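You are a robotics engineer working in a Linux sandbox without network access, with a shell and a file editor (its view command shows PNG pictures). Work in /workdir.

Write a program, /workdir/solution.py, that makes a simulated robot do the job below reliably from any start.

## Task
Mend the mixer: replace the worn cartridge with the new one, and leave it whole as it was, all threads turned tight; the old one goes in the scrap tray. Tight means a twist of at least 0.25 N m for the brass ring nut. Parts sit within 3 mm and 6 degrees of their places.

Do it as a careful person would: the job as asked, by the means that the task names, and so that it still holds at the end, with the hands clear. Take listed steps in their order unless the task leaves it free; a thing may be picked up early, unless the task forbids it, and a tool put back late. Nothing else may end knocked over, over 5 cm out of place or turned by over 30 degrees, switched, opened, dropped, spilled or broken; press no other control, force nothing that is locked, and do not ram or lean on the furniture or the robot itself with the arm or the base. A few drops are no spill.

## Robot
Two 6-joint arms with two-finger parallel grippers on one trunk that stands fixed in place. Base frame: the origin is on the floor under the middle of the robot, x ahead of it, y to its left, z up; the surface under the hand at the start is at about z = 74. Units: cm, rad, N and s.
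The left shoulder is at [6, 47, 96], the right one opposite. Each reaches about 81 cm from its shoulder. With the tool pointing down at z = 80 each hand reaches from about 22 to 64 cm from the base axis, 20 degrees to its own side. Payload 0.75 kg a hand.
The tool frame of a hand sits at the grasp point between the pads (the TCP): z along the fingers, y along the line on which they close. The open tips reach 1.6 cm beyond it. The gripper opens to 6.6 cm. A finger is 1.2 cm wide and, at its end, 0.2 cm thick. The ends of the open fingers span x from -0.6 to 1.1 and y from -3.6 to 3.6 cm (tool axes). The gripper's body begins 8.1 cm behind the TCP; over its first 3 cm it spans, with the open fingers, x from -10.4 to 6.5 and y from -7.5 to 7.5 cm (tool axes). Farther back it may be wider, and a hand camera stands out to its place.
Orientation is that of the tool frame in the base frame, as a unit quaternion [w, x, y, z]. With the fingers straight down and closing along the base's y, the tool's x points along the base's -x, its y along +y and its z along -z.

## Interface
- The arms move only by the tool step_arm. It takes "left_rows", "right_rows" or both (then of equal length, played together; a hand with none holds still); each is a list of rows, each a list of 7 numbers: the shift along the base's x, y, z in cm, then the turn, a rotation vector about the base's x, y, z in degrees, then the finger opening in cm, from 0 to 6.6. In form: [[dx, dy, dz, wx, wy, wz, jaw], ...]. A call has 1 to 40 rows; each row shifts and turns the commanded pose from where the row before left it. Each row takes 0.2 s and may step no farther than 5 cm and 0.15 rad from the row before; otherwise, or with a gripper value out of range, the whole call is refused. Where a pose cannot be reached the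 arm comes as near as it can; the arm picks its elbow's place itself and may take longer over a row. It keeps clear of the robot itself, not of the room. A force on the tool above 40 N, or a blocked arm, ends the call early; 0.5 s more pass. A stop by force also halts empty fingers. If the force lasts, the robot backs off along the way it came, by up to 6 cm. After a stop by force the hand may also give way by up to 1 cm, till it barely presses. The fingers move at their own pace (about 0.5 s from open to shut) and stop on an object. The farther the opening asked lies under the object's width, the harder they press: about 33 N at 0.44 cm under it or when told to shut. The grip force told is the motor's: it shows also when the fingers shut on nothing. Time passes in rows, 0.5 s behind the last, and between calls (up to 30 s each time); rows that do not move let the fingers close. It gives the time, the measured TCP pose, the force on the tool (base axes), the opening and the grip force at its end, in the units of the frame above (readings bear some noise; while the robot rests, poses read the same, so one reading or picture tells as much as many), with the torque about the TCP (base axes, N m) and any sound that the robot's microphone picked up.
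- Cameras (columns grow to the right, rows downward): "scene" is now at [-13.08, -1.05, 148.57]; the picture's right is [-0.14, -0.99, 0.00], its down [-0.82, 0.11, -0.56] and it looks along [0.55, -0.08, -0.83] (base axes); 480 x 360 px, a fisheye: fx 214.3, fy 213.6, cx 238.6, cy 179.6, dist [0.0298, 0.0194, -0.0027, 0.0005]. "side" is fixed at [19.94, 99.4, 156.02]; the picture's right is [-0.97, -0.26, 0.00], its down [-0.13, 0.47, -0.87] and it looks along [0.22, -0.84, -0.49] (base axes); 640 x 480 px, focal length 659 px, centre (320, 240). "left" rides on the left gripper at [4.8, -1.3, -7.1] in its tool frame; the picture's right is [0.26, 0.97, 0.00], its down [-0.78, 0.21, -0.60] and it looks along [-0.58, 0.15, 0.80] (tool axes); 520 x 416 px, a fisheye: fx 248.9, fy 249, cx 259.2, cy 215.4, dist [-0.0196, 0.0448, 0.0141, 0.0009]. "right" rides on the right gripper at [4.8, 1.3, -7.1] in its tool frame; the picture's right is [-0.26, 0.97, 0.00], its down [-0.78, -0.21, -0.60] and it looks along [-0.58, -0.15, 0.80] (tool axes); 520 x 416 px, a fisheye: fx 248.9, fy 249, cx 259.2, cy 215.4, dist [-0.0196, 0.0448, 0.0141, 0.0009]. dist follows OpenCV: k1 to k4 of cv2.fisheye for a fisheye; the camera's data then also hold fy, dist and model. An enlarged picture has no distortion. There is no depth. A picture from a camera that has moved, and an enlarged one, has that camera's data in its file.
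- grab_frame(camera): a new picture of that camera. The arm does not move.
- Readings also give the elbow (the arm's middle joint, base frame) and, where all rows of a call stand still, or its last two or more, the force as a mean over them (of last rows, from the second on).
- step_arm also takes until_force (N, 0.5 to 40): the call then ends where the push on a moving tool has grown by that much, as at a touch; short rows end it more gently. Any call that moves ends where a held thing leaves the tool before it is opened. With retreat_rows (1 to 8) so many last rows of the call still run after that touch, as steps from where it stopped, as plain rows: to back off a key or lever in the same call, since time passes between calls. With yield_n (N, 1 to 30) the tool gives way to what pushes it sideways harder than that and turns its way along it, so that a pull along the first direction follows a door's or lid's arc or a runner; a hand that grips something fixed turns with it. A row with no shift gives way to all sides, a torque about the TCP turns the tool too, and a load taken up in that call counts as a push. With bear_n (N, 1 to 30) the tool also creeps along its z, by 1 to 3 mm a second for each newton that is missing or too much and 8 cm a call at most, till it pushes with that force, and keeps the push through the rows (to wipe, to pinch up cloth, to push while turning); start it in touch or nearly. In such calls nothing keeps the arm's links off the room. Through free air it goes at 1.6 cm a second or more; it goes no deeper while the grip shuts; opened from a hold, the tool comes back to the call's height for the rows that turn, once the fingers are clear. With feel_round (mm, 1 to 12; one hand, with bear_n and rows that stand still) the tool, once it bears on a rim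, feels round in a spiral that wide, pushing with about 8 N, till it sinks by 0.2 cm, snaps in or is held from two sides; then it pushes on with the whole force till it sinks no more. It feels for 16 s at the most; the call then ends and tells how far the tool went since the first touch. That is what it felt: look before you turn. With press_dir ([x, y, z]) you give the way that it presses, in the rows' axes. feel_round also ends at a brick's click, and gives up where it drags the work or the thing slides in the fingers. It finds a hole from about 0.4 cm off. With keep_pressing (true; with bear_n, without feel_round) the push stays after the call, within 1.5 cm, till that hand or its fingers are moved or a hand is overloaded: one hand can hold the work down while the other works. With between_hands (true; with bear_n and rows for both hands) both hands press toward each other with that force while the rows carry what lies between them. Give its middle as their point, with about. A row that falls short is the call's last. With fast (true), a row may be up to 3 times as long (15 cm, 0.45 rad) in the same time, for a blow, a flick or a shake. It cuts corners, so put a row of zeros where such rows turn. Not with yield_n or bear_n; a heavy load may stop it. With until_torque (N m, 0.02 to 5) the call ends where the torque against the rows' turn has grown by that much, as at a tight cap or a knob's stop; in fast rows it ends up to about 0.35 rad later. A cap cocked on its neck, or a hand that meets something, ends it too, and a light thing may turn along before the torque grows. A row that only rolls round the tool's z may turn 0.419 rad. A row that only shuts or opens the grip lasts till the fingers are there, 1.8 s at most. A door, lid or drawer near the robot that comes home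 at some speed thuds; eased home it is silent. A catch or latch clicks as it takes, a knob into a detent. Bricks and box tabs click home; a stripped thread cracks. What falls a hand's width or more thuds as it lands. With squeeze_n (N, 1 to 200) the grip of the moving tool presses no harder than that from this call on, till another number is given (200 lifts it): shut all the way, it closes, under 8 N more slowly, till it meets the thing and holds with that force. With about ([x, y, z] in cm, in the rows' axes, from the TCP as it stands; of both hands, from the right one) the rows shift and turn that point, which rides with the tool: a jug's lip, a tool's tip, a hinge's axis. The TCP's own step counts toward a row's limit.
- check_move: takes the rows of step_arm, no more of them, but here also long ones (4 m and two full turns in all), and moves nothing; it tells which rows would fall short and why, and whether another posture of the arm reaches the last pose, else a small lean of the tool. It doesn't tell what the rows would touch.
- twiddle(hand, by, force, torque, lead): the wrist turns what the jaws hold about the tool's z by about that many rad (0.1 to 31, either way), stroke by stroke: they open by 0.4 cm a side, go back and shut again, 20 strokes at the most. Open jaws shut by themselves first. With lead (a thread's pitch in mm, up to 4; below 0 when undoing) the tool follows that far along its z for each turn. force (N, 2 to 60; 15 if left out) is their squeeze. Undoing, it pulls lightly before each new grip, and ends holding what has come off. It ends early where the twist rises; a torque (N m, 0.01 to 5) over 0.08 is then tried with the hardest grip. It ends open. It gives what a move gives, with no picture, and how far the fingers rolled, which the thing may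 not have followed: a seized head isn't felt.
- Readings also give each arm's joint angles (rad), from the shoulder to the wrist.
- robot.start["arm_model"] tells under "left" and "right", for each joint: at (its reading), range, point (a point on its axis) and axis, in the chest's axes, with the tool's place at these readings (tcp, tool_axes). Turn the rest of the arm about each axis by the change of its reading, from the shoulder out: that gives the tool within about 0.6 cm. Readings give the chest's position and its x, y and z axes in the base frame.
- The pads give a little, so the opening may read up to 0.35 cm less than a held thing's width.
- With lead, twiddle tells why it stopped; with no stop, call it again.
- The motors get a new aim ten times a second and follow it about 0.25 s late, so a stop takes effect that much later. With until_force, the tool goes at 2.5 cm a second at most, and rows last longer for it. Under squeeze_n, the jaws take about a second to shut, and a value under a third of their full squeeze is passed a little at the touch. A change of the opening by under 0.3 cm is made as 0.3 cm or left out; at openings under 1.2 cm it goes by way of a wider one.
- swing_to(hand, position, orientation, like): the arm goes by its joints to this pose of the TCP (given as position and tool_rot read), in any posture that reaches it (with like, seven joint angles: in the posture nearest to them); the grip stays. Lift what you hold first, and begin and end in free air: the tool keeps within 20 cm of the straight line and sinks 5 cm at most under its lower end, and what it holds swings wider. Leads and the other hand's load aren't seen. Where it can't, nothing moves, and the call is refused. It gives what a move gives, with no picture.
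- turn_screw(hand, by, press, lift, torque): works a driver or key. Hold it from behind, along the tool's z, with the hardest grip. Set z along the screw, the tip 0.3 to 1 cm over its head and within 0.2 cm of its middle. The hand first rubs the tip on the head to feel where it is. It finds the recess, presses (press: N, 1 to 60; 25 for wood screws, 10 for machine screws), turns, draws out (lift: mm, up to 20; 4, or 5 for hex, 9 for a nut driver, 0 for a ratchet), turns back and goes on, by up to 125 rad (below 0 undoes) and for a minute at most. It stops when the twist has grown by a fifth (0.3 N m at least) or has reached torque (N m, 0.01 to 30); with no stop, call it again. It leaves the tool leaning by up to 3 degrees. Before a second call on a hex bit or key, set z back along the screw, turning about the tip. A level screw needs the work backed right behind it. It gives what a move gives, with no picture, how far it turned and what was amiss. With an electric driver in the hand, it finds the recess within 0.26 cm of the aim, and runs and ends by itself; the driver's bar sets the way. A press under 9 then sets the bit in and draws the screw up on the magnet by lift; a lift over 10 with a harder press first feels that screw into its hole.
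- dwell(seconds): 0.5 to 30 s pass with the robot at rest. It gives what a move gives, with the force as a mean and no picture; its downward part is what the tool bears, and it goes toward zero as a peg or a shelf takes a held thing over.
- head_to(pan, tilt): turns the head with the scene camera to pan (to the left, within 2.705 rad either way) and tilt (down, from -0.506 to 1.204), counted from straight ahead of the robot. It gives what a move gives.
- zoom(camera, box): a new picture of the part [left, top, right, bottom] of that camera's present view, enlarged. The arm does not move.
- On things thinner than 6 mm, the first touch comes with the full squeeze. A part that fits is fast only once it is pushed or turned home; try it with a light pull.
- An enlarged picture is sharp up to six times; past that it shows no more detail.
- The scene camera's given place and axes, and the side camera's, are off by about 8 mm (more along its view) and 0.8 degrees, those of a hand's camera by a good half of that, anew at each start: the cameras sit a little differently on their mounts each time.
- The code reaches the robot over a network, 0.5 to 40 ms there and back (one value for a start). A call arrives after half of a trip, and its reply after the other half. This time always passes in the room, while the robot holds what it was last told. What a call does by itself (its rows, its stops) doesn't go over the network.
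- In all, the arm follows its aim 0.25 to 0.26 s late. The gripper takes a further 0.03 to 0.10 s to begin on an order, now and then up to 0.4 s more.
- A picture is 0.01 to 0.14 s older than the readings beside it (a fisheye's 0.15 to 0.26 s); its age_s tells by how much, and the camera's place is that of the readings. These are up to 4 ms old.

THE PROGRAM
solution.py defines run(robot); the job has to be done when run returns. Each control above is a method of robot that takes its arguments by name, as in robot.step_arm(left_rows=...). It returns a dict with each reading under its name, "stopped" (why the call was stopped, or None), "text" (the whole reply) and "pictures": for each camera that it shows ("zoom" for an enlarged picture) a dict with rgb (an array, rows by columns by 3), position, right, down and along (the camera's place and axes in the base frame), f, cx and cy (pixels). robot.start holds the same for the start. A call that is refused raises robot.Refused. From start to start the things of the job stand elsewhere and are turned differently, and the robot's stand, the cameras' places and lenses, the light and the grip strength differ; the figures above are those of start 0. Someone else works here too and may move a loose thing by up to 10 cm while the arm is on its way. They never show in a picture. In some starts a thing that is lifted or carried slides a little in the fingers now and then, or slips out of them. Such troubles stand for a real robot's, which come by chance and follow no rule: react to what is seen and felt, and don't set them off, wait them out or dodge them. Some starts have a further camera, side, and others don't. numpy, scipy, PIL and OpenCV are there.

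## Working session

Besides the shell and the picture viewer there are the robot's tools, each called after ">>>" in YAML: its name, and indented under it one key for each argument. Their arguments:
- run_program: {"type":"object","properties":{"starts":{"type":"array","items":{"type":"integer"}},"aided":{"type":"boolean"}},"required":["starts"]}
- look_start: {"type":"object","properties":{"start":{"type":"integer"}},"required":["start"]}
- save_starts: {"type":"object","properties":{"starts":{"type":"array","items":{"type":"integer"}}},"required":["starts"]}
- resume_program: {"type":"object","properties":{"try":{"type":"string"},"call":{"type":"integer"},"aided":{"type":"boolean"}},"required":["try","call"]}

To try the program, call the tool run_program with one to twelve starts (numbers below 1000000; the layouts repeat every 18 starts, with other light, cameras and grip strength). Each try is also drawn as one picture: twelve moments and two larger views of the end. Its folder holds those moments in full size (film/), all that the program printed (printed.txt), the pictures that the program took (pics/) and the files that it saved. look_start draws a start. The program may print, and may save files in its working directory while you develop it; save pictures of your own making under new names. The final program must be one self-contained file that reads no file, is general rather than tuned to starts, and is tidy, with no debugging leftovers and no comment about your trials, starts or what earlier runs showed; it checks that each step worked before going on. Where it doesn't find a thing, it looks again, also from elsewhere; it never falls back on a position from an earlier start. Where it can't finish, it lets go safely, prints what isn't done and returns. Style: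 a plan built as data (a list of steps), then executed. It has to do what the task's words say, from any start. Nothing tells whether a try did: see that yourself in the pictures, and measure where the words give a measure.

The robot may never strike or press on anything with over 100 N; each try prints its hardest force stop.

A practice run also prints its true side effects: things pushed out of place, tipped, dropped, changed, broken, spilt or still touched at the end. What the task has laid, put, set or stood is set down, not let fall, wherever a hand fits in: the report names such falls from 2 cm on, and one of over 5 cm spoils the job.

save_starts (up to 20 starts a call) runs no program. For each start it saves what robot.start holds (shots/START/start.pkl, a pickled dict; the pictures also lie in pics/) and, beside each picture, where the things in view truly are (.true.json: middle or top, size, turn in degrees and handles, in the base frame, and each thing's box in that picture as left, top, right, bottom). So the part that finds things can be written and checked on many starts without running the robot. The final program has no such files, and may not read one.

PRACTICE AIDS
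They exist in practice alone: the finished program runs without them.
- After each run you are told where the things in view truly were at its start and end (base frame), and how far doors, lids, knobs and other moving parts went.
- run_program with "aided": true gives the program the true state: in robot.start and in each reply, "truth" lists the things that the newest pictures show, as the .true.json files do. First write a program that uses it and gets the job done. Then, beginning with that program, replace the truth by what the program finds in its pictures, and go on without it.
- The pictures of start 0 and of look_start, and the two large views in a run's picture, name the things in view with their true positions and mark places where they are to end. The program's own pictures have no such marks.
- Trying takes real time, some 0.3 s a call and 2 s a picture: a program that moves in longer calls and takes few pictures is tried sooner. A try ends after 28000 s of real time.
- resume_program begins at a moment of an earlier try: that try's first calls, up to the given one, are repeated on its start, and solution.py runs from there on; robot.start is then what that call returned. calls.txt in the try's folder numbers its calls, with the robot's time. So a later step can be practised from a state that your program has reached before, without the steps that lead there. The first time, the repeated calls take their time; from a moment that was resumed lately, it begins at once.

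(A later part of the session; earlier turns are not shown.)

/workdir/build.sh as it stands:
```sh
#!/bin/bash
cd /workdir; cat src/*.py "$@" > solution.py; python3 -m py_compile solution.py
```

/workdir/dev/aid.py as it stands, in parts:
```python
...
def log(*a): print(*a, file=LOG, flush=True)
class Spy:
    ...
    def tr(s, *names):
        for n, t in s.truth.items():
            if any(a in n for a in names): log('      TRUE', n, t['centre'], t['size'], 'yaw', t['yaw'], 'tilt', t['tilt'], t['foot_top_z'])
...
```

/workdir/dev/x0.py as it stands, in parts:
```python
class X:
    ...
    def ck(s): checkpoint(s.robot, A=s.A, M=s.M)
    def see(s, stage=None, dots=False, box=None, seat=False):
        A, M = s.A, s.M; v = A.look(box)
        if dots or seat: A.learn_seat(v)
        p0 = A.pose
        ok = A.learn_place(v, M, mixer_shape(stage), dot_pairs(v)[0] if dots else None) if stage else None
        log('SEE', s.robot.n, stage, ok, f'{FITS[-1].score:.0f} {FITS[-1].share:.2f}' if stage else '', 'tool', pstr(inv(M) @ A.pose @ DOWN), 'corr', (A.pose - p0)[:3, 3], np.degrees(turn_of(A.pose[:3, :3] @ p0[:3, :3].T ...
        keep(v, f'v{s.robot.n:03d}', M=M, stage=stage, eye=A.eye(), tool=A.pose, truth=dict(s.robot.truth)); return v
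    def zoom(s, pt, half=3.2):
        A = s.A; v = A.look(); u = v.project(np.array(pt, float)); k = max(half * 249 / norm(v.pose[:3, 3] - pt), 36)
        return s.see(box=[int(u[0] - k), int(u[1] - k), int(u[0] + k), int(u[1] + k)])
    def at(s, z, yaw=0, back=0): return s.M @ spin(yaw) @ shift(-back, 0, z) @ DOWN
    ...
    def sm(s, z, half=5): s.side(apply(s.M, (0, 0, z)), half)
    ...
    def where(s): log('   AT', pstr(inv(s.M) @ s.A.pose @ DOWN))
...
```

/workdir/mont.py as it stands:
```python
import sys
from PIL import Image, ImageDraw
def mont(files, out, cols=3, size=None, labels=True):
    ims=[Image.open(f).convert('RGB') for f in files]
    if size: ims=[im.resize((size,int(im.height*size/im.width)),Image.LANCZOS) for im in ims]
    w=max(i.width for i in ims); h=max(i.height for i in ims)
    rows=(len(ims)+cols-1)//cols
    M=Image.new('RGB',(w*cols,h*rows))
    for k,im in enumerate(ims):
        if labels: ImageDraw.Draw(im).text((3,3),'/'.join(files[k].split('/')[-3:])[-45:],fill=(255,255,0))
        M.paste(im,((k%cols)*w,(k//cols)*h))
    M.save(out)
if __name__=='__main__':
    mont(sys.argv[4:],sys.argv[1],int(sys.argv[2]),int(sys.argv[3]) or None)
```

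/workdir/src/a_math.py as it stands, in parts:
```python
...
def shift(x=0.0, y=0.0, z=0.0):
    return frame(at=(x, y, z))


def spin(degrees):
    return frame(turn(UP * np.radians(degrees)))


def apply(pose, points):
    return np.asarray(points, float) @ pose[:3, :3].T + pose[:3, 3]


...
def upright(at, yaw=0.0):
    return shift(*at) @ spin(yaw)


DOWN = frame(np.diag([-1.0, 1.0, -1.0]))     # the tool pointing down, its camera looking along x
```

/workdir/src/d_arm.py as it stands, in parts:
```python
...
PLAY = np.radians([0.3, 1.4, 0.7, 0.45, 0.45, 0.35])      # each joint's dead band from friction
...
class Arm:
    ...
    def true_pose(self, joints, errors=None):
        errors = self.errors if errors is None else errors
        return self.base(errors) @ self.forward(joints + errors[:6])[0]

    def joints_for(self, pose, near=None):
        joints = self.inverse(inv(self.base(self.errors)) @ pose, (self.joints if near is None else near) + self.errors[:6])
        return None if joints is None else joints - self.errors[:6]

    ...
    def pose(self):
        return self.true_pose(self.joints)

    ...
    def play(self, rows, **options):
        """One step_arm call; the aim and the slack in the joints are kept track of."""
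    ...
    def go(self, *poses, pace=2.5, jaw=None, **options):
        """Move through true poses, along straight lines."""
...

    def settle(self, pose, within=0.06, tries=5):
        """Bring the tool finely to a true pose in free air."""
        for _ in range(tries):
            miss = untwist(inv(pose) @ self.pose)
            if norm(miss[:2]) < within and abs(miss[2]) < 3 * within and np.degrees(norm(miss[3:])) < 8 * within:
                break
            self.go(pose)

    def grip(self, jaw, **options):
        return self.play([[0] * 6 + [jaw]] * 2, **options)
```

```bash
cd /workdir; cat > dev/lg.py <<'E'
import sys,re
out=[]
for l in open(sys.argv[1]):
    l=l.rstrip()
    l=re.sub(r' t=[\d.]+ p=\[[^\]]*\]','',l); l=re.sub(r'\s+',' ',l).replace('[ ','[').replace(' ]',']').replace(', ',' ')
    l=l.replace('d[0. 0. 0.] w[0. 0. 0.] ','').replace(' step r','').replace('stopped in row','STOP').replace('(right hand): ','')
    if l.startswith(' AT'): out[-1]+=l
    elif l.startswith(' TRUE'): out[-1]+=' <'+re.sub(r' \[[^\]]*\] yaw',' yaw',l[6:]).replace('brass ring ','').replace(' cover','').replace(' cartridge','').replace('mixer ','')+'>'
    else: out.append(l)
print('\n'.join(o[:int(sys.argv[2]) if len(sys.argv)>2 else 400] for o in out))
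E
python3 dev/lg.py runs/012_start4/log.txt; python3 mont.py /tmp/m.png 5 400 runs/012_start4/v*.png runs/012_start4/s[01]*.png
```

```text
 #93 n6 d[0. 0. 0.] w[6.5 -0.1 -119.8] F=[-3.3 -3.1 -5.5] Tz=-0.01 gap=6.61 gf=0.0 AT [-0.06 -0.15 14.19] z[-0.5 0.5] yaw -80.0
 #94 n2 F=[-2.8 -2.1 -1.4] Tz=0.03 gap=4.38 gf=33.3 AT [0. -0.13 14.2] z[-0.6 0.5] yaw -80.2
 #95 n6 d[-0. 0. 0.03] w[-3.2 0.1 59.9] F=[7.5 7.6 -0.1] Tz=-0.05 gap=4.38 gf=33.2 AT [0.14 -0.02 14.22] z[-0.4 -0.] yaw -20.7 <nut [42.0 -12.0 87.2] yaw -66.0 tilt 0 [86.2 88.2]>
 #97 n3 d[-0. 0. 0.03] w[-3.2 0.1 59.9] F=[1.0 -0.4 -4.7] Tz=-0.04 gap=4.38 gf=33.1 AT [0.09 0.1 14.23] z[-0.1 -0.5] yaw 39.6 <nut [42.0 -12.0 87.2] yaw -5.0 tilt 0 [86.2 88.2]>
 #99 n3 d[-0. 0. 0.03] w[-3.2 0.1 59.9] F=[-4.5 -4.6 -8.1] Tz=-0.02 gap=4.38 gf=32.8 AT [-0.05 0.15 14.3] z[0.7 -0.6] yaw 99.6 <nut [42.0 -12.0 87.3] yaw 55.0 tilt 0 [86.3 88.3]>
 #101 n3 d[-0. 0. 0.03] w[-3.2 0.1 59.9] F=[-3.4 -2.2 -3.4] Tz=-0.05 gap=4.38 gf=33.3 AT [-0.14 0.07 14.33] z[0.7 0.1] yaw 159.3 <nut [42.0 -12.0 87.3] yaw 115.0 tilt 0 [86.3 88.3]>
SEE 104 None None tool [-0.14 0.07 14.33] z[0.7 0.1] yaw 159.3 corr [0. 0. 0.] [0. 0. 0.]
CHECKPOINT 104
 #105 n2 F=[-3.3 -3.5 -4.4] Tz=-0.03 gap=6.0 gf=0.0
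 #106 n12 d[0. 0. 0.] w[13. -0.3 -239.7] F=[0.8 0.3 -3.9] Tz=-0.04 gap=6.0 gf=0.1 AT [-0.04 -0.13 14.36] z[-0.2 0.3] yaw -79.7 <nut [42.0 -12.0 87.3] yaw 115.0 tilt 0 [86.3 88.3]>
 #108 n2 F=[1.7 1.7 0.0] Tz=0.02 gap=4.32 gf=33.2 AT [0.01 -0.13 14.37] z[-0.4 0.4] yaw -80.1
 #109 n3 d[-0. 0. 0.03] w[-3.2 0.1 59.9] F=[10.8 11.5 -1.0] Tz=-0.02 gap=4.32 gf=32.9 AT [0.16 -0.02 14.37] z[-0.3 0.] yaw -20.8 <nut [42.0 -12.0 87.3] yaw 174.0 tilt 0 [86.3 88.3]>
 #111 n3 d[-0. 0. 0.03] w[-3.2 0.1 59.9] F=[8.6 8.7 -0.9] Tz=-0.06 gap=4.32 gf=32.4 AT [0.11 0.11 14.41] z[-0.1 -0.5] yaw 39.4 <nut [42.0 -12.0 87.3] yaw -126.0 tilt 0 [86.3 88.3]>
 #113 n3 d[-0. 0. 0.03] w[-3.2 0.1 59.9] F=[-5.9 -7.2 -7.9] Tz=0.02 gap=4.32 gf=33.3 AT [-0.05 0.14 14.44] z[0.6 -0.6] yaw 99.5 <nut [42.0 -12.0 87.4] yaw -65.0 tilt 0 [86.4 88.4]>
 #115 n3 d[-0. 0. 0.03] w[-3.2 0.1 59.9] F=[-0.8 -1.0 -3.5] Tz=-0.11 gap=4.32 gf=32.8 AT [-0.14 0.05 14.47] z[0.7 0.3] yaw 159.1 <nut [42.0 -12.0 87.4] yaw -6.0 tilt 0 [86.4 88.4]>
SEE 118 None None tool [-0.14 0.05 14.47] z[0.7 0.3] yaw 159.1 corr [0. 0. 0.] [0. 0. 0.]
CHECKPOINT 118
 #119 n2 F=[5.0 4.8 -1.7] Tz=-0.03 gap=6.0 gf=0.0
 #120 n12 d[0. 0. 0.] w[13. -0.3 -239.7] F=[1.3 0.5 -3.6] Tz=-0.01 gap=6.0 gf=0.1 AT [-0.1 -0.14 14.48] z[-0.3 0.4] yaw -79.9 <nut [42.0 -12.0 87.4] yaw -6.0 tilt 0 [86.4 88.4]>
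 #122 n2 F=[-9.5 -10.8 -5.4] Tz=0.06 gap=4.35 gf=33.2 AT [0.01 -0.18 14.5] z[-0.7 0.4] yaw -80.2
 #123 n3 d[-0. 0. 0.03] w[-3.2 0.1 59.9] F=[10.3 9.6 0.0] Tz=-0.06 gap=4.35 gf=33.0 AT [0.16 -0.04 14.53] z[-0.5 -0.] yaw -20.8 <nut [42.0 -12.0 87.4] yaw 53.0 tilt 0 [86.4 88.4]>
 #125 n3 d[-0. 0. 0.03] w[-3.2 0.1 59.9] F=[2.8 1.3 -1.1] Tz=-0.02 gap=4.35 gf=32.7 AT [0.13 0.11 14.55] z[0.2 -0.6] yaw 39.4 <nut [42.0 -12.0 87.4] yaw 113.0 tilt 0 [86.4 88.4]>
 #127 n3 d[-0. 0. 0.03] w[-3.2 0.1 59.9] F=[-6.1 -6.8 -8.8] Tz=0.03 gap=4.32 gf=32.0 AT [-0.02 0.06 14.61] z[0.6 -0.5] yaw 99.3 <nut [42.0 -12.0 87.5] yaw 170.0 tilt 0 [86.5 88.5]>
 #129 n3 d[-0. 0. 0.03] w[-3.2 0.1 59.9] F=[-8.0 -8.2 -6.2] Tz=-0.02 gap=4.32 gf=31.1 AT [-0.11 0.02 14.64] z[0.6 0.2] yaw 159.2 <nut [42.0 -12.0 87.5] yaw -130.0 tilt 0 [86.5 88.5]>
SEE 132 None None tool [-0.11 0.02 14.64] z[0.6 0.2] yaw 159.2 corr [0. 0. 0.] [0. 0. 0.]
CHECKPOINT 132
 #133 n2 F=[-4.8 -5.7 -3.6] Tz=-0.06 gap=6.03 gf=0.0
 #134 n12 d[0. 0. 0.] w[13. -0.3 -239.7] F=[-2.9 -3.1 -5.3] Tz=-0.05 gap=6.03 gf=0.1 AT [-0.04 -0.13 14.49] z[-0.3 0.4] yaw -79.7 <nut [42.0 -12.0 87.5] yaw -130.0 tilt 0 [86.5 88.5]>
 #136 n2 F=[6.1 4.5 0.6] Tz=0.04 gap=4.38 gf=33.5 AT [0.02 -0.15 14.52] z[-0.5 0.5] yaw -79.9
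 #137 n3 d[-0. 0. 0.03] w[-3.2 0.1 59.9] F=[7.5 6.4 -0.6] Tz=-0.03 gap=4.38 gf=33.6 AT [0.15 -0.05 14.56] z[-0.6 0.1] yaw -20.9 <nut [42.0 -12.0 87.5] yaw -72.0 tilt 0 [86.5 88.5]>
 #139 n3 d[-0. 0. 0.03] w[-3.2 0.1 59.9] F=[2.1 1.8 -4.4] Tz=-0.04 gap=4.38 gf=33.4 AT [0.13 0.12 14.59] z[-0.1 -0.5] yaw 39.2 <nut [42.0 -12.0 87.5] yaw -12.0 tilt 0 [86.5 88.5]>
 #141 n3 d[-0. 0. 0.03] w[-3.2 0.1 59.9] F=[-3.0 -4.5 -8.1] Tz=0.05 gap=4.38 gf=33.0 AT [-0.06 0.17 14.63] z[0.5 -0.7] yaw 99.3 <nut [42.0 -12.0 87.6] yaw 48.0 tilt 0 [86.6 88.6]>
 #143 n3 d[-0. 0. 0.03] w[-3.2 0.1 59.9] F=[-8.8 -9.2 -8.7] Tz=-0.02 gap=4.38 gf=32.9 AT [-0.17 0.06 14.66] z[0.6 0.4] yaw 159.3 <nut [42.0 -12.0 87.6] yaw 108.0 tilt 0 [86.6 88.6]>
SEE 146 None None tool [-0.17 0.06 14.66] z[0.6 0.4] yaw 159.3 corr [0. 0. 0.] [0. 0. 0.]
CHECKPOINT 146
 #147 n2 F=[-4.6 -4.4 -4.3] Tz=-0.05 gap=6.0 gf=0.0
 #148 n12 d[0. 0. 0.] w[13. -0.3 -239.7] F=[-2.8 -3.3 -4.4] Tz=0.01 gap=6.0 gf=0.1 AT [-0.03 -0.15 14.68] z[-0.4 0.5] yaw -79.8 <nut [42.0 -12.0 87.6] yaw 108.0 tilt 0 [86.6 88.6]>
 #150 n2 F=[5.8 5.3 0.1] Tz=-0.01 gap=4.38 gf=32.5 AT [0.01 -0.16 14.69] z[-0.5 0.6] yaw -80.2
 #151 n3 d[-0. 0. 0.03] w[-3.2 0.1 59.9] F=[12.8 12.9 0.1] Tz=-0.04 gap=4.38 gf=32.8 AT [0.17 -0.05 14.68] z[-0.3 0.] yaw -20.7 <nut [42.0 -12.0 87.6] yaw 167.0 tilt 0 [86.6 88.6]>
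 #153 n3 d[-0. 0. 0.03] w[-3.2 0.1 59.9] F=[7.2 6.8 -2.3] Tz=-0.02 gap=4.38 gf=33.5 AT [0.13 0.13 14.71] z[-0. -0.5] yaw 39.7 <nut [42.0 -12.0 87.6] yaw -132.0 tilt 0 [86.6 88.6]>
 #155 n3 d[-0. 0. 0.03] w[-3.2 0.1 59.9] F=[-0.8 -1.0 -6.0] Tz=-0.02 gap=4.38 gf=32.7 AT [-0.02 0.09 15.01] z[0.6 -0.2] yaw 99.4 <nut [42.0 -12.1 88.0] yaw -72.0 tilt 0 [86.9 89.0]>
 #157 n3 d[-0. 0. 0.03] w[-3.2 0.1 59.9] F=[-7.7 -6.8 -5.1] Tz=-0.02 gap=4.38 gf=33.3 AT [-0.14 -0.08 15.21] z[0.6 0.2] yaw 159.4 <nut [42.0 -12.1 88.1] yaw -12.0 tilt 1 [87.1 89.2]>
SEE 160 None None tool [-0.14 -0.08 15.21] z[0.6 0.2] yaw 159.4 corr [0. 0. 0.] [0. 0. 0.]
CHECKPOINT 160
 #161 n2 F=[-0.6 -0.7 -0.4] Tz=-0.04 gap=6.0 gf=0.0
 #162 n12 d[0. 0. 0.] w[13. -0.3 -239.7] F=[1.8 1.5 -4.6] Tz=-0.03 gap=6.0 gf=0.0 AT [-0.08 -0.13 14.91] z[-0.4 0.4] yaw -79.8 <nut [42.0 -12.0 87.6] yaw -13.0 tilt 0 [86.6 88.6]>
```

View /tmp/m.png

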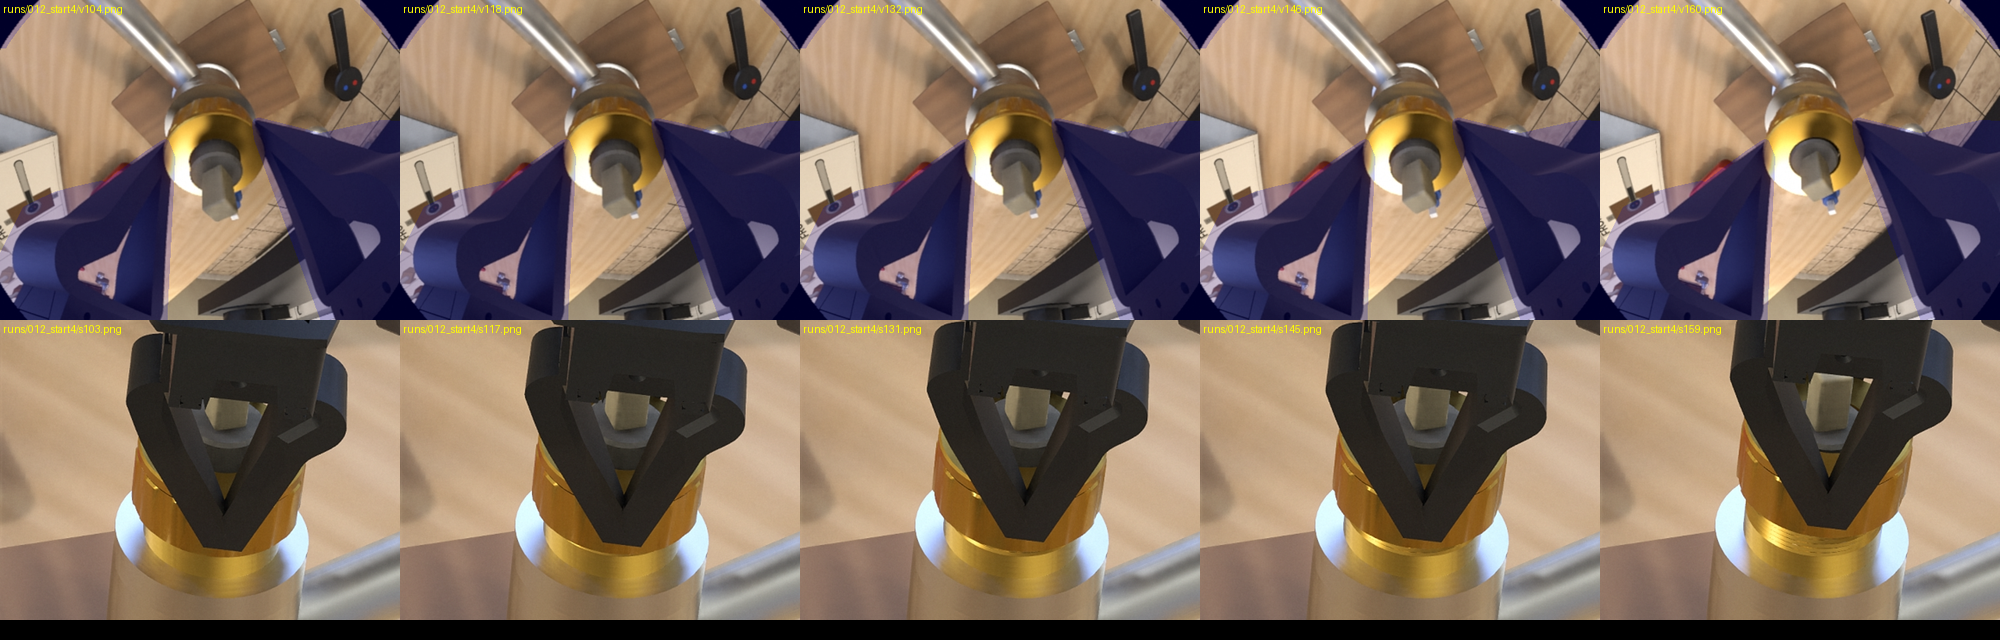

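```bash
cd /workdir
cat > dev/e6.py <<'E'
def run(robot):
    x = X(robot, '/workdir/runs/012_start4/ck160.pkl'); A = x.A; at = x.at
    A.go(at(21, 159), pace=.5); x.see(); x.sm(16); x.tr('nut', 'worn')
    A.go(at(21, 60)); x.see()
    P = lambda z: upright((37, -24.5, 74 + z), 25) @ DOWN
    A.go(P(21), P(5)); x.see(); x.tr('nut')
    A.go(P(0.6), pace=.3, until_force=6); x.where(); x.tr('nut')
    A.grip(6.0); x.tr('nut'); A.go(P(9), pace=1); A.grip(6.6); x.see(); x.zoom(np.array([37, -24.5, 76.]), 4); x.tr('nut', 'dome', 'lever')
    A.go(P(22), at(22, 40, 6)); x.see('nut'); x.zoom(apply(x.M, (0, 0, 14))); x.sm(14, 4)
    A.go(at(21, 90)); x.see('nut'); x.zoom(apply(x.M, (0, 0, 14)))
    A.go(at(21, 0)); x.see('nut'); x.zoom(apply(x.M, (0, 0, 14)))
    A.go(at(15.9, 0), pace=1); A.settle(at(15.9, 0)); x.see('nut'); x.sm(14, 4); x.tr('worn'); x.ck()
    A.grip(0); x.see('nut'); x.sm(14, 4)
    for i in range(4):
        A.play([[0, 0, .25, 0, 0, 0, 0]] * 2); x.where(); x.tr('worn')
    A.go(at(22, 0), pace=.5); x.see(); x.sm(16); x.tr('worn'); x.ck()
    A.go(at(22, 0, 4)); x.see(); x.sm(16); x.tr('worn')
E
./build.sh dev/aid.py dev/x0.py dev/e6.py
```

```text
(no output)
```

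>>> resume_program:
  try: "runs/012_start4"
  call: 160
  aided: true

```text
start 4: the program ran to its end; ended at 178 s after 60 calls; force stops 0; side effects: mixer worn is still touched; picture: runs/013_start4/film.png
truly, at the start (base frame, cm): new cartridge middle [33.8, 0.0, 77.4], turned -139.0 degrees; dome cover middle [42.0, -12.0, 87.2], turned -125.0 degrees; mixer lever middle [44.6, -13.8, 91.4], turned -125.0 degrees; scrap tray top [48.1, 7.8, 74.4], turned -122.0 degrees; scrap tray middle [48.1, 7.8, 75.2], turned -122.0 degrees
truly, at the end (base frame, cm): new cartridge middle [33.8, 0.0, 77.4], turned -139.0 degrees; brass ring nut middle [36.4, -24.7, 75.5], turned -112.0 degrees; dome cover middle [27.6, -11.1, 76.0], turned -122.0 degrees; mixer lever middle [30.5, -21.8, 75.2], turned -125.0 degrees; worn cartridge middle [39.2, -9.5, 94.0], turned -125.0 degrees; scrap tray top [48.1, 7.8, 74.4], turned -122.0 degrees; scrap tray middle [48.1, 7.8, 75.2], turned -122.0 degrees
```

```bash
cd /workdir; python3 dev/lg.py runs/013_start4/log.txt | grep -v 'None None'; python3 mont.py /tmp/m.png 5 400 runs/013_start4/v*.png runs/013_start4/s[012]*.png
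```

```text
 #161 n14 d[0.3 0.04 6.55] w[0.3 -1.3 -1.1] F=[2.1 1.6 -7.3] Tz=-0.01 gap=4.38 gf=33.1
 #165 n14 d[-0.15 -0.1 0.3] w[8.5 0.5 -99.1] F=[16.0 15.5 1.3] Tz=0.01 gap=4.38 gf=33.1
 #167 n16 d[-5.95 -12.83 -17.07] w[-1.4 2.3 1.5] F=[1.9 2.0 3.8] Tz=-0.07 gap=4.38 gf=33.1
 #170 n18 d[0.17 0.13 -5.39] w[-0.5 0.9 0.4] {'until_force': 6} F=[-2.9 -2.8 -0.4] Tz=0.0 gap=4.38 gf=33.0 STOP 12 the force on the tool changed by as much as was asked; the commanded pose now lies on the row's line as far along as AT [2.96 -13.12 2.91] z[0.1 -1.1] yaw 60.4 <nut [36.2 -24.6 76.0] yaw -111.0 tilt 0 [75.0 77.0]>
 #172 n2 F=[-3.0 -2.0 -1.5] Tz=0.04 gap=5.97 gf=0.0 <nut [36.4 -24.7 75.5] yaw -112.0 tilt 13 [74.0 77.0]>
 #174 n9 d[0.48 0.03 6.52] w[-0.9 -0.3 -0.8] F=[0.1 0.1 -7.5] Tz=-0.04 gap=5.97 gf=0.0
 #175 n2 F=[-1.3 -2.4 -6.6] Tz=-0.04 gap=6.58 gf=0.0
 #180 n12 d[-0.6 12.12 12.24] w[0.1 -0.6 -21.2] F=[-9.2 -10.4 -3.9] Tz=0.01 gap=6.58 gf=0.1
SEE 181 nut True 87 0.55 tool [-4.5 -3.92 21.83] z[-0.8 0.4] yaw 40.0 corr [0. -0.16 0.07] [-0.17 -0.02 -0.08]
 #185 n7 d[5.98 0.62 -1.14] w[-1.1 1.9 49.8] F=[-13.2 -11.4 -2.7] Tz=0.02 gap=6.58 gf=0.1
SEE 186 nut True 105 0.64 tool [-0.14 0.31 20.51] z[1. -0.3] yaw 89.0 corr [-0.01 0.18 -0.13] [0.4 0.09 -0.64]
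 #189 n12 d[-0.04 -0.3 0.54] w[2.3 -2.8 -89.3] F=[-6.6 -7.5 -0.2] Tz=-0.01 gap=6.58 gf=0.1
SEE 190 nut True 72 0.49 tool [0.21 0.17 21.01] z[-0.7 1.] yaw 0.5 corr [0.08 0.02 -0.02] [0.11 0.09 0.68]
 #193 n7 d[-0.46 -0.16 -6.18] w[0.3 0.9 -0.4] F=[1.4 1.5 5.1] Tz=0.04 gap=6.58 gf=0.0
 #194 n1 d[-0.02 -0.09 0.67] w[1. -0.3 0.1] F=[11.2 12.3 0.5] Tz=0.0 gap=6.58 gf=0.1
 #195 n1 d[0.29 0.11 1.25] w[1. -0.8 0.1] F=[4.2 6.4 -6.2] Tz=0.06 gap=6.58 gf=0.0
 #196 n1 d[0.09 0.25 0.62] w[0.4 -1. 0.1] F=[8.2 8.7 -3.1] Tz=-0.05 gap=6.58 gf=0.1
 #197 n1 d[-0.19 -0.07 -1.07] w[-1.2 0.9 -0.1] F=[-2.2 -3.4 -1.7] Tz=0.01 gap=6.58 gf=0.1
 #198 n1 d[-0.1 0.03 -0.22] w[-0. 0.6 0.4] F=[-8.7 -8.6 -1.1] Tz=0.03 gap=6.58 gf=0.1
SEE 199 nut True 96 0.62 tool [-0.08 -0.06 16.14] z[-0. -0.3] yaw 0.0 corr [0. -0.08 0.04] [-0.18 -0.03 0.05] <worn [42.0 -12.0 87.6] yaw -125.0 tilt 0 [84.2 91.0]>
CHECKPOINT 201
 #202 n2 F=[-4.6 -4.3 0.0] Tz=0.01 gap=1.94 gf=32.4
SEE 203 nut True 96 0.64 tool [-0.18 -0.1 16.09] z[0.2 0.2] yaw 0.0 corr [-0.06 0.03 -0.01] [0.01 0.1 0.01]
 #205 n2 d[0. 0. 0.5] w[0. 0. 0.] F=[-6.5 -8.2 -5.5] Tz=0.02 gap=1.94 gf=33.5 AT [-0.18 -0.09 16.2] z[0.2 0.3] yaw 0.1 <worn [42.0 -12.1 87.7] yaw -125.0 tilt 1 [84.3 91.1]>
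 #207 n2 d[0. 0. 0.5] w[0. 0. 0.] F=[-6.1 -5.6 -4.8] Tz=0.02 gap=1.94 gf=32.4 AT [-0.18 -0.1 16.45] z[0.2 0.4] yaw 0.1 <worn [42.0 -12.1 88.0] yaw -125.0 tilt 1 [84.6 91.4]>
 #209 n2 d[0. 0. 0.5] w[0. 0. 0.] F=[-6.3 -5.8 -5.2] Tz=0.04 gap=1.94 gf=33.0 AT [-0.2 -0.07 16.92] z[0.4 0.7] yaw 0.0 <worn [42.0 -12.1 88.4] yaw -125.0 tilt 0 [85.0 91.8]>
 #211 n2 d[0. 0. 0.5] w[0. 0. 0.] F=[-2.2 -1.9 -6.7] Tz=0.05 gap=1.94 gf=32.9 AT [-0.17 -0.09 17.14] z[0.3 0.8] yaw 0.2 <worn [42.0 -12.1 88.7] yaw -125.0 tilt 0 [85.2 92.1]>
 #213 n12 d[0.21 -0.06 5.05] w[0.5 -1. -0.4] F=[1.1 1.0 -7.3] Tz=0.02 gap=1.94 gf=32.8
CHECKPOINT 216
 #217 n2 d[-3.26 2.36 0.48] w[1.1 -0.8 -0.4] F=[14.3 16.7 2.2] Tz=0.03 gap=1.94 gf=33.3
```

View /tmp/m.png

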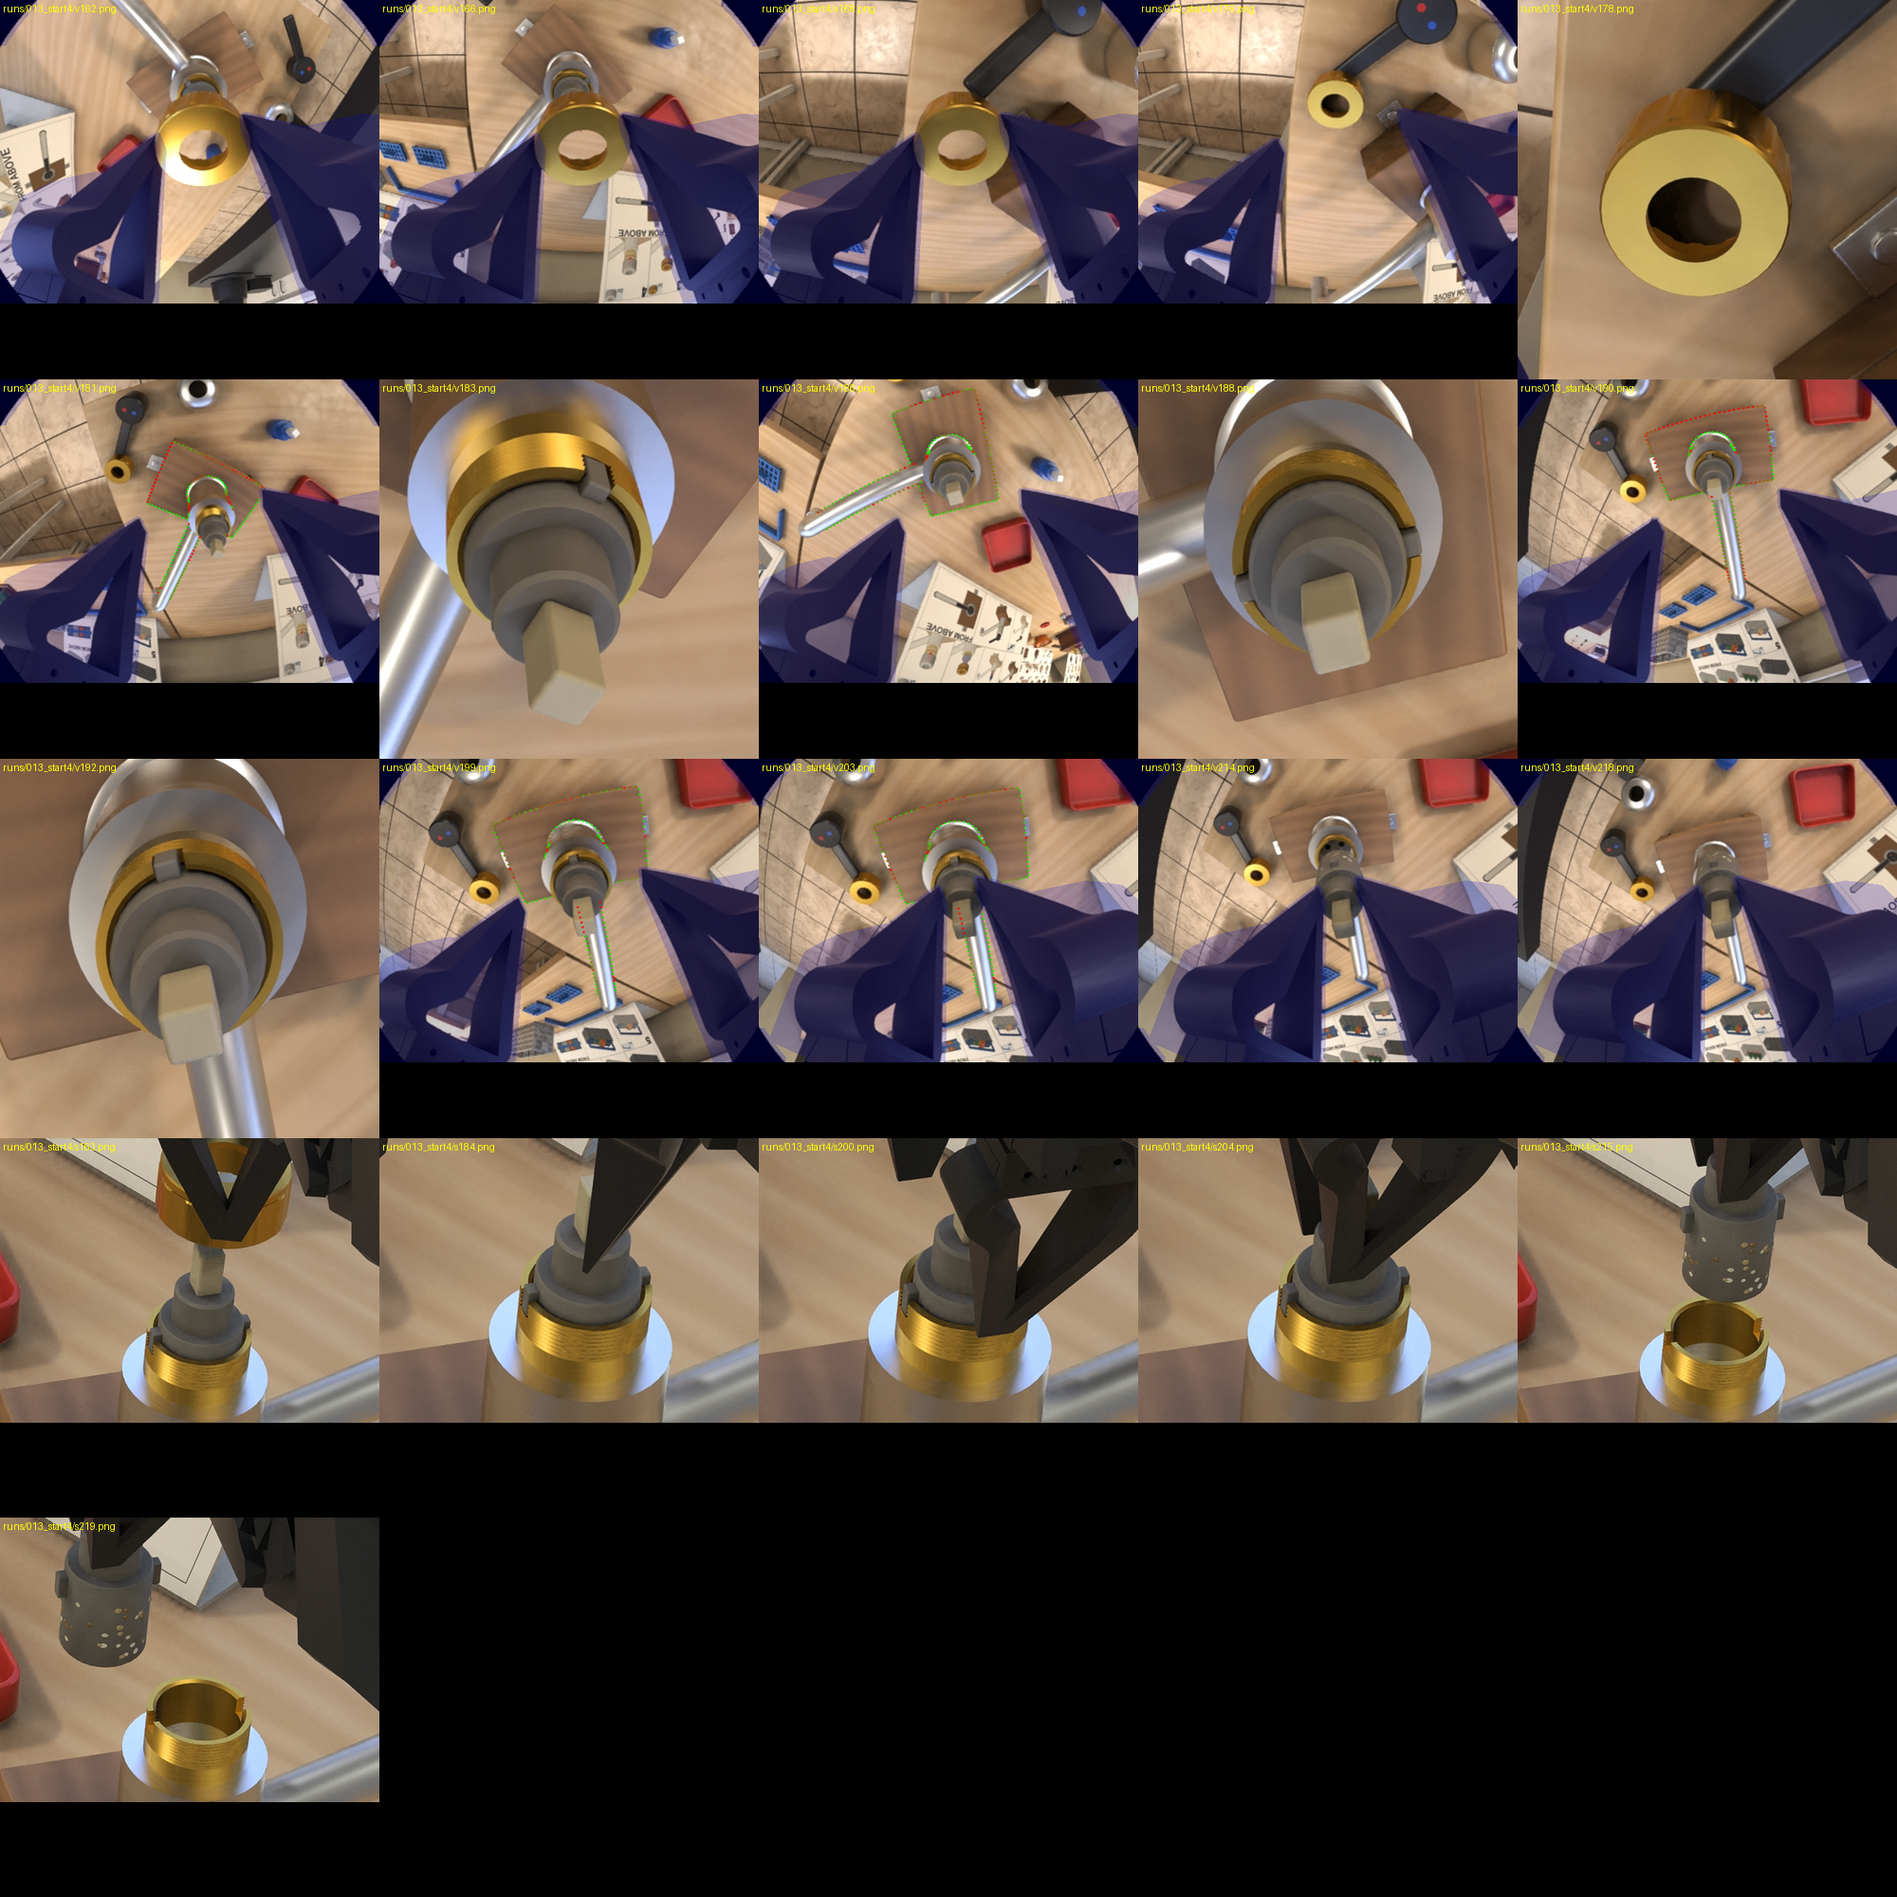

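```bash
cd /workdir
python3 - <<'E'
s=open('/workdir/src/d_arm.py').read()
a=s.index("    def settle("); b=s.index("    def grip(")
s=s[:a]+'''    def settle(self, pose):
        """Bring the tool finely down to a true pose. Every joint comes from one side, so that its friction is known."""
        goal = self.joints_for(pose)
        way = goal - self.joints_for(pose @ shift(z=-1.2))
        way = np.copysign(np.maximum(abs(way), 0.8 * PLAY), way)
        self.go(self.true_pose(goal - way), pace=1.0)
        for left in (0.55, 0.22, 0.0):
            self.go(self.true_pose(goal - left * way), pace=0.2)

'''+s[b:]
open('/workdir/src/d_arm.py','w').write(s)
E
cat > dev/e6.py <<'E'
def run(robot):
    x = X(robot, '/workdir/runs/013_start4/ck216.pkl'); A = x.A; at = x.at
    home = lambda z, dx=0, dy=0, yaw=0: x.M @ shift(-.18 + dx, -.1 + dy, 16.1 + z) @ spin(yaw) @ DOWN
    for dx, dy, yaw in [(0, 0, 0), (.1, 0, 0), (-.1, 0, 0), (0, .15, 0), (0, -.15, 0), (0, 0, 3), (0, 0, -6), (.2, 0, 0), (-.2, 0, 0), (0, .25, 0), (0.3, 0, 0)]:
        log('TEST', dx, dy, yaw)
        A.settle(home(3.5, dx, dy, yaw)); x.where(); x.tr('worn')
        A.go(home(1.8, dx, dy, yaw), pace=.25, until_force=12); x.where(); x.tr('worn')
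        A.go(home(-.5, dx, dy, yaw), pace=.25, until_force=12); x.where(); x.tr('worn')
        A.go(home(5, dx, dy, yaw), pace=.5)
E
./build.sh dev/aid.py dev/x0.py dev/e6.py
```

```text
(no output)
```

>>> resume_program:
  try: "runs/013_start4"
  call: 216
  aided: true

```text
start 4: the program ran to its end; ended at 330 s after 110 calls; force stops 0; side effects: mixer worn is still touched; picture: runs/014_start4/film.png
truly, at the start (base frame, cm): new cartridge middle [33.8, 0.0, 77.4], turned -139.0 degrees; dome cover middle [42.0, -12.0, 87.2], turned -125.0 degrees; mixer lever middle [44.6, -13.8, 91.4], turned -125.0 degrees; scrap tray top [48.1, 7.8, 74.4], turned -122.0 degrees; scrap tray middle [48.1, 7.8, 75.2], turned -122.0 degrees
truly, at the end (base frame, cm): new cartridge middle [33.8, 0.0, 77.4], turned -139.0 degrees; brass ring nut middle [36.4, -24.7, 75.5], turned -112.0 degrees; dome cover middle [27.6, -11.1, 76.0], turned -122.0 degrees; mixer lever middle [30.5, -21.8, 75.2], turned -125.0 degrees; worn cartridge middle [42.3, -12.2, 93.0], turned -125.0 degrees; scrap tray top [48.1, 7.8, 74.4], turned -122.0 degrees; scrap tray middle [48.1, 7.8, 75.2], turned -122.0 degrees; fork grid middle [63.5, -40.5, 75.3], turned 0.0 degrees; tap leaflet middle [70.8, 20.3, 87.3], turned -93.0 degrees
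```

```bash
cd /workdir; python3 dev/lg.py runs/014_start4/log.txt | grep -E 'TEST|AT' | sed -E "s/ d\[.*\] F=/ F=/; s/\{[^}]*\}//; s/the force on.*along as//; s/ Tz=.*gf=[0-9.]*//"
```

```text
TEST 0 0 0
 #220 n2 F=[-11.5 -11.6 -3.8] AT [-0.13 -0.34 19.22] z[0.1 0.7] yaw -0.2 <worn [41.9 -12.3 90.7] yaw -125.0 tilt 0 [87.3 94.1]>
 #222 n8 d[-0.07 0.06 -1.79] w[0.1 -0.1 0.4]  F=[2.3 0.6 4.0] AT [-0.23 -0.05 17.95] z[0. -0.] yaw 0.1 <worn [42.0 -12.0 89.5] yaw -125.0 tilt 1 [86.0 92.9]>
 #224 n10 d[-0.04 -0.11 -2.38] w[-0.1 0.1 0.1]  F=[-8.2 -7.4 -3.3] STOP 10  AT [-0.21 -0.05 16.08] z[-0.2 -0.1] yaw -0.1 <worn [42.0 -12.0 87.6] yaw -125.0 tilt 0 [84.2 91.0]>
TEST 0.1 0 0
 #230 n3 F=[4.2 3.6 3.5] AT [0. -0.1 19.53] z[-0.1 -0.1] yaw 0.0 <worn [42.2 -12.2 91.0] yaw -125.0 tilt 2 [87.6 94.5]>
 #232 n8 d[-0.2 -0.05 -1.83] w[-0.1 0.3 0.1]  F=[2.8 4.6 5.5] AT [-0.33 -0.19 17.9] z[0.2 -0.2] yaw -0.1 <worn [41.9 -12.0 89.4] yaw -125.0 tilt 2 [85.9 92.9]>
 #234 n11 d[0.13 -0.27 -2.6] w[-0.4 0.2 0.3]  F=[3.1 3.1 2.1] STOP 11  AT [-0.2 -0.06 16.07] z[-0. -0.4] yaw 0.5 <worn [42.0 -12.0 87.6] yaw -125.0 tilt 1 [84.2 91.1]>
TEST -0.1 0 0
 #240 n6 F=[2.6 1.8 4.2] AT [-0.29 -0.17 19.63] z[0.1 -0.4] yaw 0.1 <worn [41.9 -12.0 91.1] yaw -125.0 tilt 1 [87.7 94.6]>
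 #242 n9 d[-0.04 -0.13 -2.03] w[-0.6 0.2 0.1]  F=[-4.2 -5.5 0.6] AT [-0.26 -0.14 17.74] z[-0.2 -0.1] yaw -0.2 <worn [41.9 -12.1 89.3] yaw -125.0 tilt 1 [85.8 92.7]>
 #244 n10 d[-0.14 -0.04 -2.37] w[0.2 0.5 0.3]  F=[5.4 4.9 2.3] STOP 10  AT [-0.22 -0.09 16.06] z[-0.3 -0.2] yaw 0.1 <worn [42.0 -12.0 87.6] yaw -125.0 tilt 1 [84.2 91.1]>
TEST 0 0.15 0
 #250 n3 F=[2.4 0.7 4.0] AT [-0.23 0.15 19.77] z[-0. -0.5] yaw 0.1 <worn [42.1 -11.8 91.3] yaw -125.0 tilt 1 [87.8 94.7]>
 #252 n8 d[0.02 -0.12 -1.91] w[-0.3 0.1 0.]  F=[-1.3 -1.0 3.9] AT [-0.27 -0. 17.73] z[-0. 0.1] yaw 0.5 <worn [42.0 -12.0 89.3] yaw -124.0 tilt 1 [85.9 92.7]>
 #254 n10 d[0.06 -0.14 -2.28] w[0.1 0. -0.4]  F=[0.7 0.2 0.5] STOP 10  AT [-0.19 0.06 16.05] z[-0.1 -0.] yaw -0.1 <worn [42.0 -11.9 87.6] yaw -125.0 tilt 0 [84.2 91.0]>
TEST 0 -0.15 0
 #260 n3 F=[1.1 0.0 4.1] AT [-0.08 -0.24 19.52] z[0.1 -0.1] yaw 0.1 <worn [42.0 -12.2 91.0] yaw -125.0 tilt 1 [87.6 94.5]>
 #262 n8 d[-0.19 -0.08 -1.84] w[-0.3 0.1 0.1]  F=[3.8 3.6 4.4] AT [-0.22 -0.14 17.78] z[0.1 -0.1] yaw 0.0 <worn [41.9 -12.1 89.3] yaw -125.0 tilt 1 [85.9 92.7]>
 #264 n10 d[-0.05 -0.11 -2.3] w[-0.1 0. 0.1]  F=[4.5 4.4 2.9] STOP 10  AT [-0.19 -0.06 16.05] z[0. -0.5] yaw 0.0 <worn [42.0 -12.0 87.6] yaw -125.0 tilt 0 [84.2 91.0]>
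TEST 0 0 3
 #270 n2 F=[2.6 2.0 5.3] AT [-0.15 -0.13 19.67] z[0.1 0.] yaw 2.9 <worn [42.0 -12.1 91.2] yaw -122.0 tilt 0 [87.8 94.6]>
 #272 n8 d[0.01 -0.05 -1.9] w[-0.3 -0.2 0.3]  F=[2.8 1.6 4.5] AT [-0.23 -0.12 17.86] z[0. -0.1] yaw 2.9 <worn [42.0 -12.1 89.4] yaw -122.0 tilt 1 [86.0 92.8]>
 #274 n10 d[-0.03 -0.07 -2.36] w[-0.1 0.1 0.3]  F=[3.5 2.9 1.5] STOP 10  AT [-0.05 -0.06 16.56] z[-0.5 -0.5] yaw 3.1 <worn [42.1 -12.1 88.1] yaw -122.0 tilt 3 [84.6 91.6]>
TEST 0 0 -6
 #280 n4 F=[2.3 2.4 3.6] AT [-0.16 -0.16 19.58] z[-0.1 -0.2] yaw -5.8 <worn [41.9 -12.1 91.1] yaw -131.0 tilt 2 [87.6 94.6]>
 #282 n8 d[-0.07 -0.02 -1.89] w[-0.1 0.2 -0.]  F=[2.7 2.0 5.0] AT [-0.13 -0.14 17.93] z[-0.3 -0.6] yaw -6.1 <worn [42.0 -12.1 89.5] yaw -131.0 tilt 2 [86.0 92.9]>
 #284 n11 d[-0.2 -0.1 -2.63] w[-0.4 0.7 0.3]  F=[2.8 3.8 2.6] STOP 8  t AT [-0.24 -0.07 16.64] z[0.1 -0.6] yaw -6.4 <worn [41.9 -12.0 88.2] yaw -131.0 tilt 1 [84.8 91.6]>
TEST 0.2 0 0
 #290 n5 F=[1.0 2.2 4.3] AT [-0.05 -0.24 19.47] z[0.3 -0.1] yaw 0.3 <worn [42.0 -12.2 91.0] yaw -124.0 tilt 1 [87.6 94.4]>
 #292 n8 d[0.03 -0.08 -1.88] w[-0.5 -0.1 -0.1]  F=[-7.0 -7.2 -1.3] STOP 6  t AT [-0.39 -0.25 19.] z[-0.1 0.3] yaw 0.6 <worn [41.8 -12.1 90.6] yaw -125.0 tilt 4 [87.0 94.2]>
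 #294 n17 d[0.33 -0.3 -4.1] w[-0.2 0.5 -0.5]  F=[-7.3 -7.0 -2.8] STOP 7  t AT [-0.25 -0.37 19.02] z[0.3 0.8] yaw 0.2 <worn [41.7 -12.3 90.6] yaw -125.0 tilt 4 [87.1 94.2]>
TEST -0.2 0 0
 #300 n4 F=[-4.1 -3.6 1.0] AT [-0.38 -0.11 19.64] z[-0.2 -0.1] yaw 0.2 <worn [41.8 -12.0 91.2] yaw -125.0 tilt 4 [87.7 94.8]>
 #302 n8 d[-0.04 -0.06 -1.79] w[0. 0.2 -0.1]  F=[1.9 2.3 5.0] AT [-0.41 0.02 18.22] z[-0.2 -0.6] yaw 0.2 <worn [41.9 -11.9 89.8] yaw -125.0 tilt 3 [86.3 93.3]>
 #304 n12 d[-0.08 -0.13 -2.59] w[-0.2 0.4 -0.]  F=[-0.5 -0.2 -2.1] STOP 11  AT [-0.32 0.03 16.45] z[0.1 -0.7] yaw -0.3 <worn [41.9 -11.9 88.1] yaw -125.0 tilt 2 [84.6 91.6]>
TEST 0 0.25 0
 #310 n4 F=[-7.8 -8.5 0.3] AT [-0.22 -0. 19.78] z[0.2 0.2] yaw 0.1 <worn [42.0 -12.0 91.4] yaw -125.0 tilt 2 [87.9 94.8]>
 #312 n9 d[-0.1 -0.11 -2.18] w[-0.4 0.1 -0.]  F=[1.7 2.4 4.2] AT [-0.34 0.06 17.98] z[-0.1 -0.] yaw 0.1 <worn [42.0 -11.9 89.5] yaw -125.0 tilt 2 [86.1 93.0]>
 #314 n11 d[0.04 -0.23 -2.58] w[-0.2 0.4 0.1]  F=[-6.5 -6.6 -4.2] STOP 11  AT [-0.24 0.01 16.05] z[-0.1 0.3] yaw -0.1 <worn [42.0 -12.0 87.6] yaw -125.0 tilt 1 [84.2 91.1]>
TEST 0.3 0 0
 #320 n2 F=[-6.5 -5.2 -0.1] AT [0.06 -0.14 19.46] z[0. 0.3] yaw 0.2 <worn [42.2 -12.3 91.0] yaw -124.0 tilt 1 [87.6 94.5]>
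 #322 n8 d[-0.06 -0.14 -1.85] w[-0.1 0.1 -0.2]  F=[-3.1 -3.9 -2.4] STOP 6  t AT [0.04 -0.03 19.] z[-0. -0.2] yaw 0.2 <worn [42.2 -12.1 90.6] yaw -124.0 tilt 1 [87.1 94.0]>
 #324 n17 d[-0.11 -0.24 -4.1] w[-0.6 0.7 -0.1]  F=[-7.5 -7.2 -2.8] STOP 7  t AT [0.03 -0.15 19.] z[0.1 0.1] yaw -0.1 <worn [42.1 -12.2 90.6] yaw -125.0 tilt 2 [87.1 94.0]>
```

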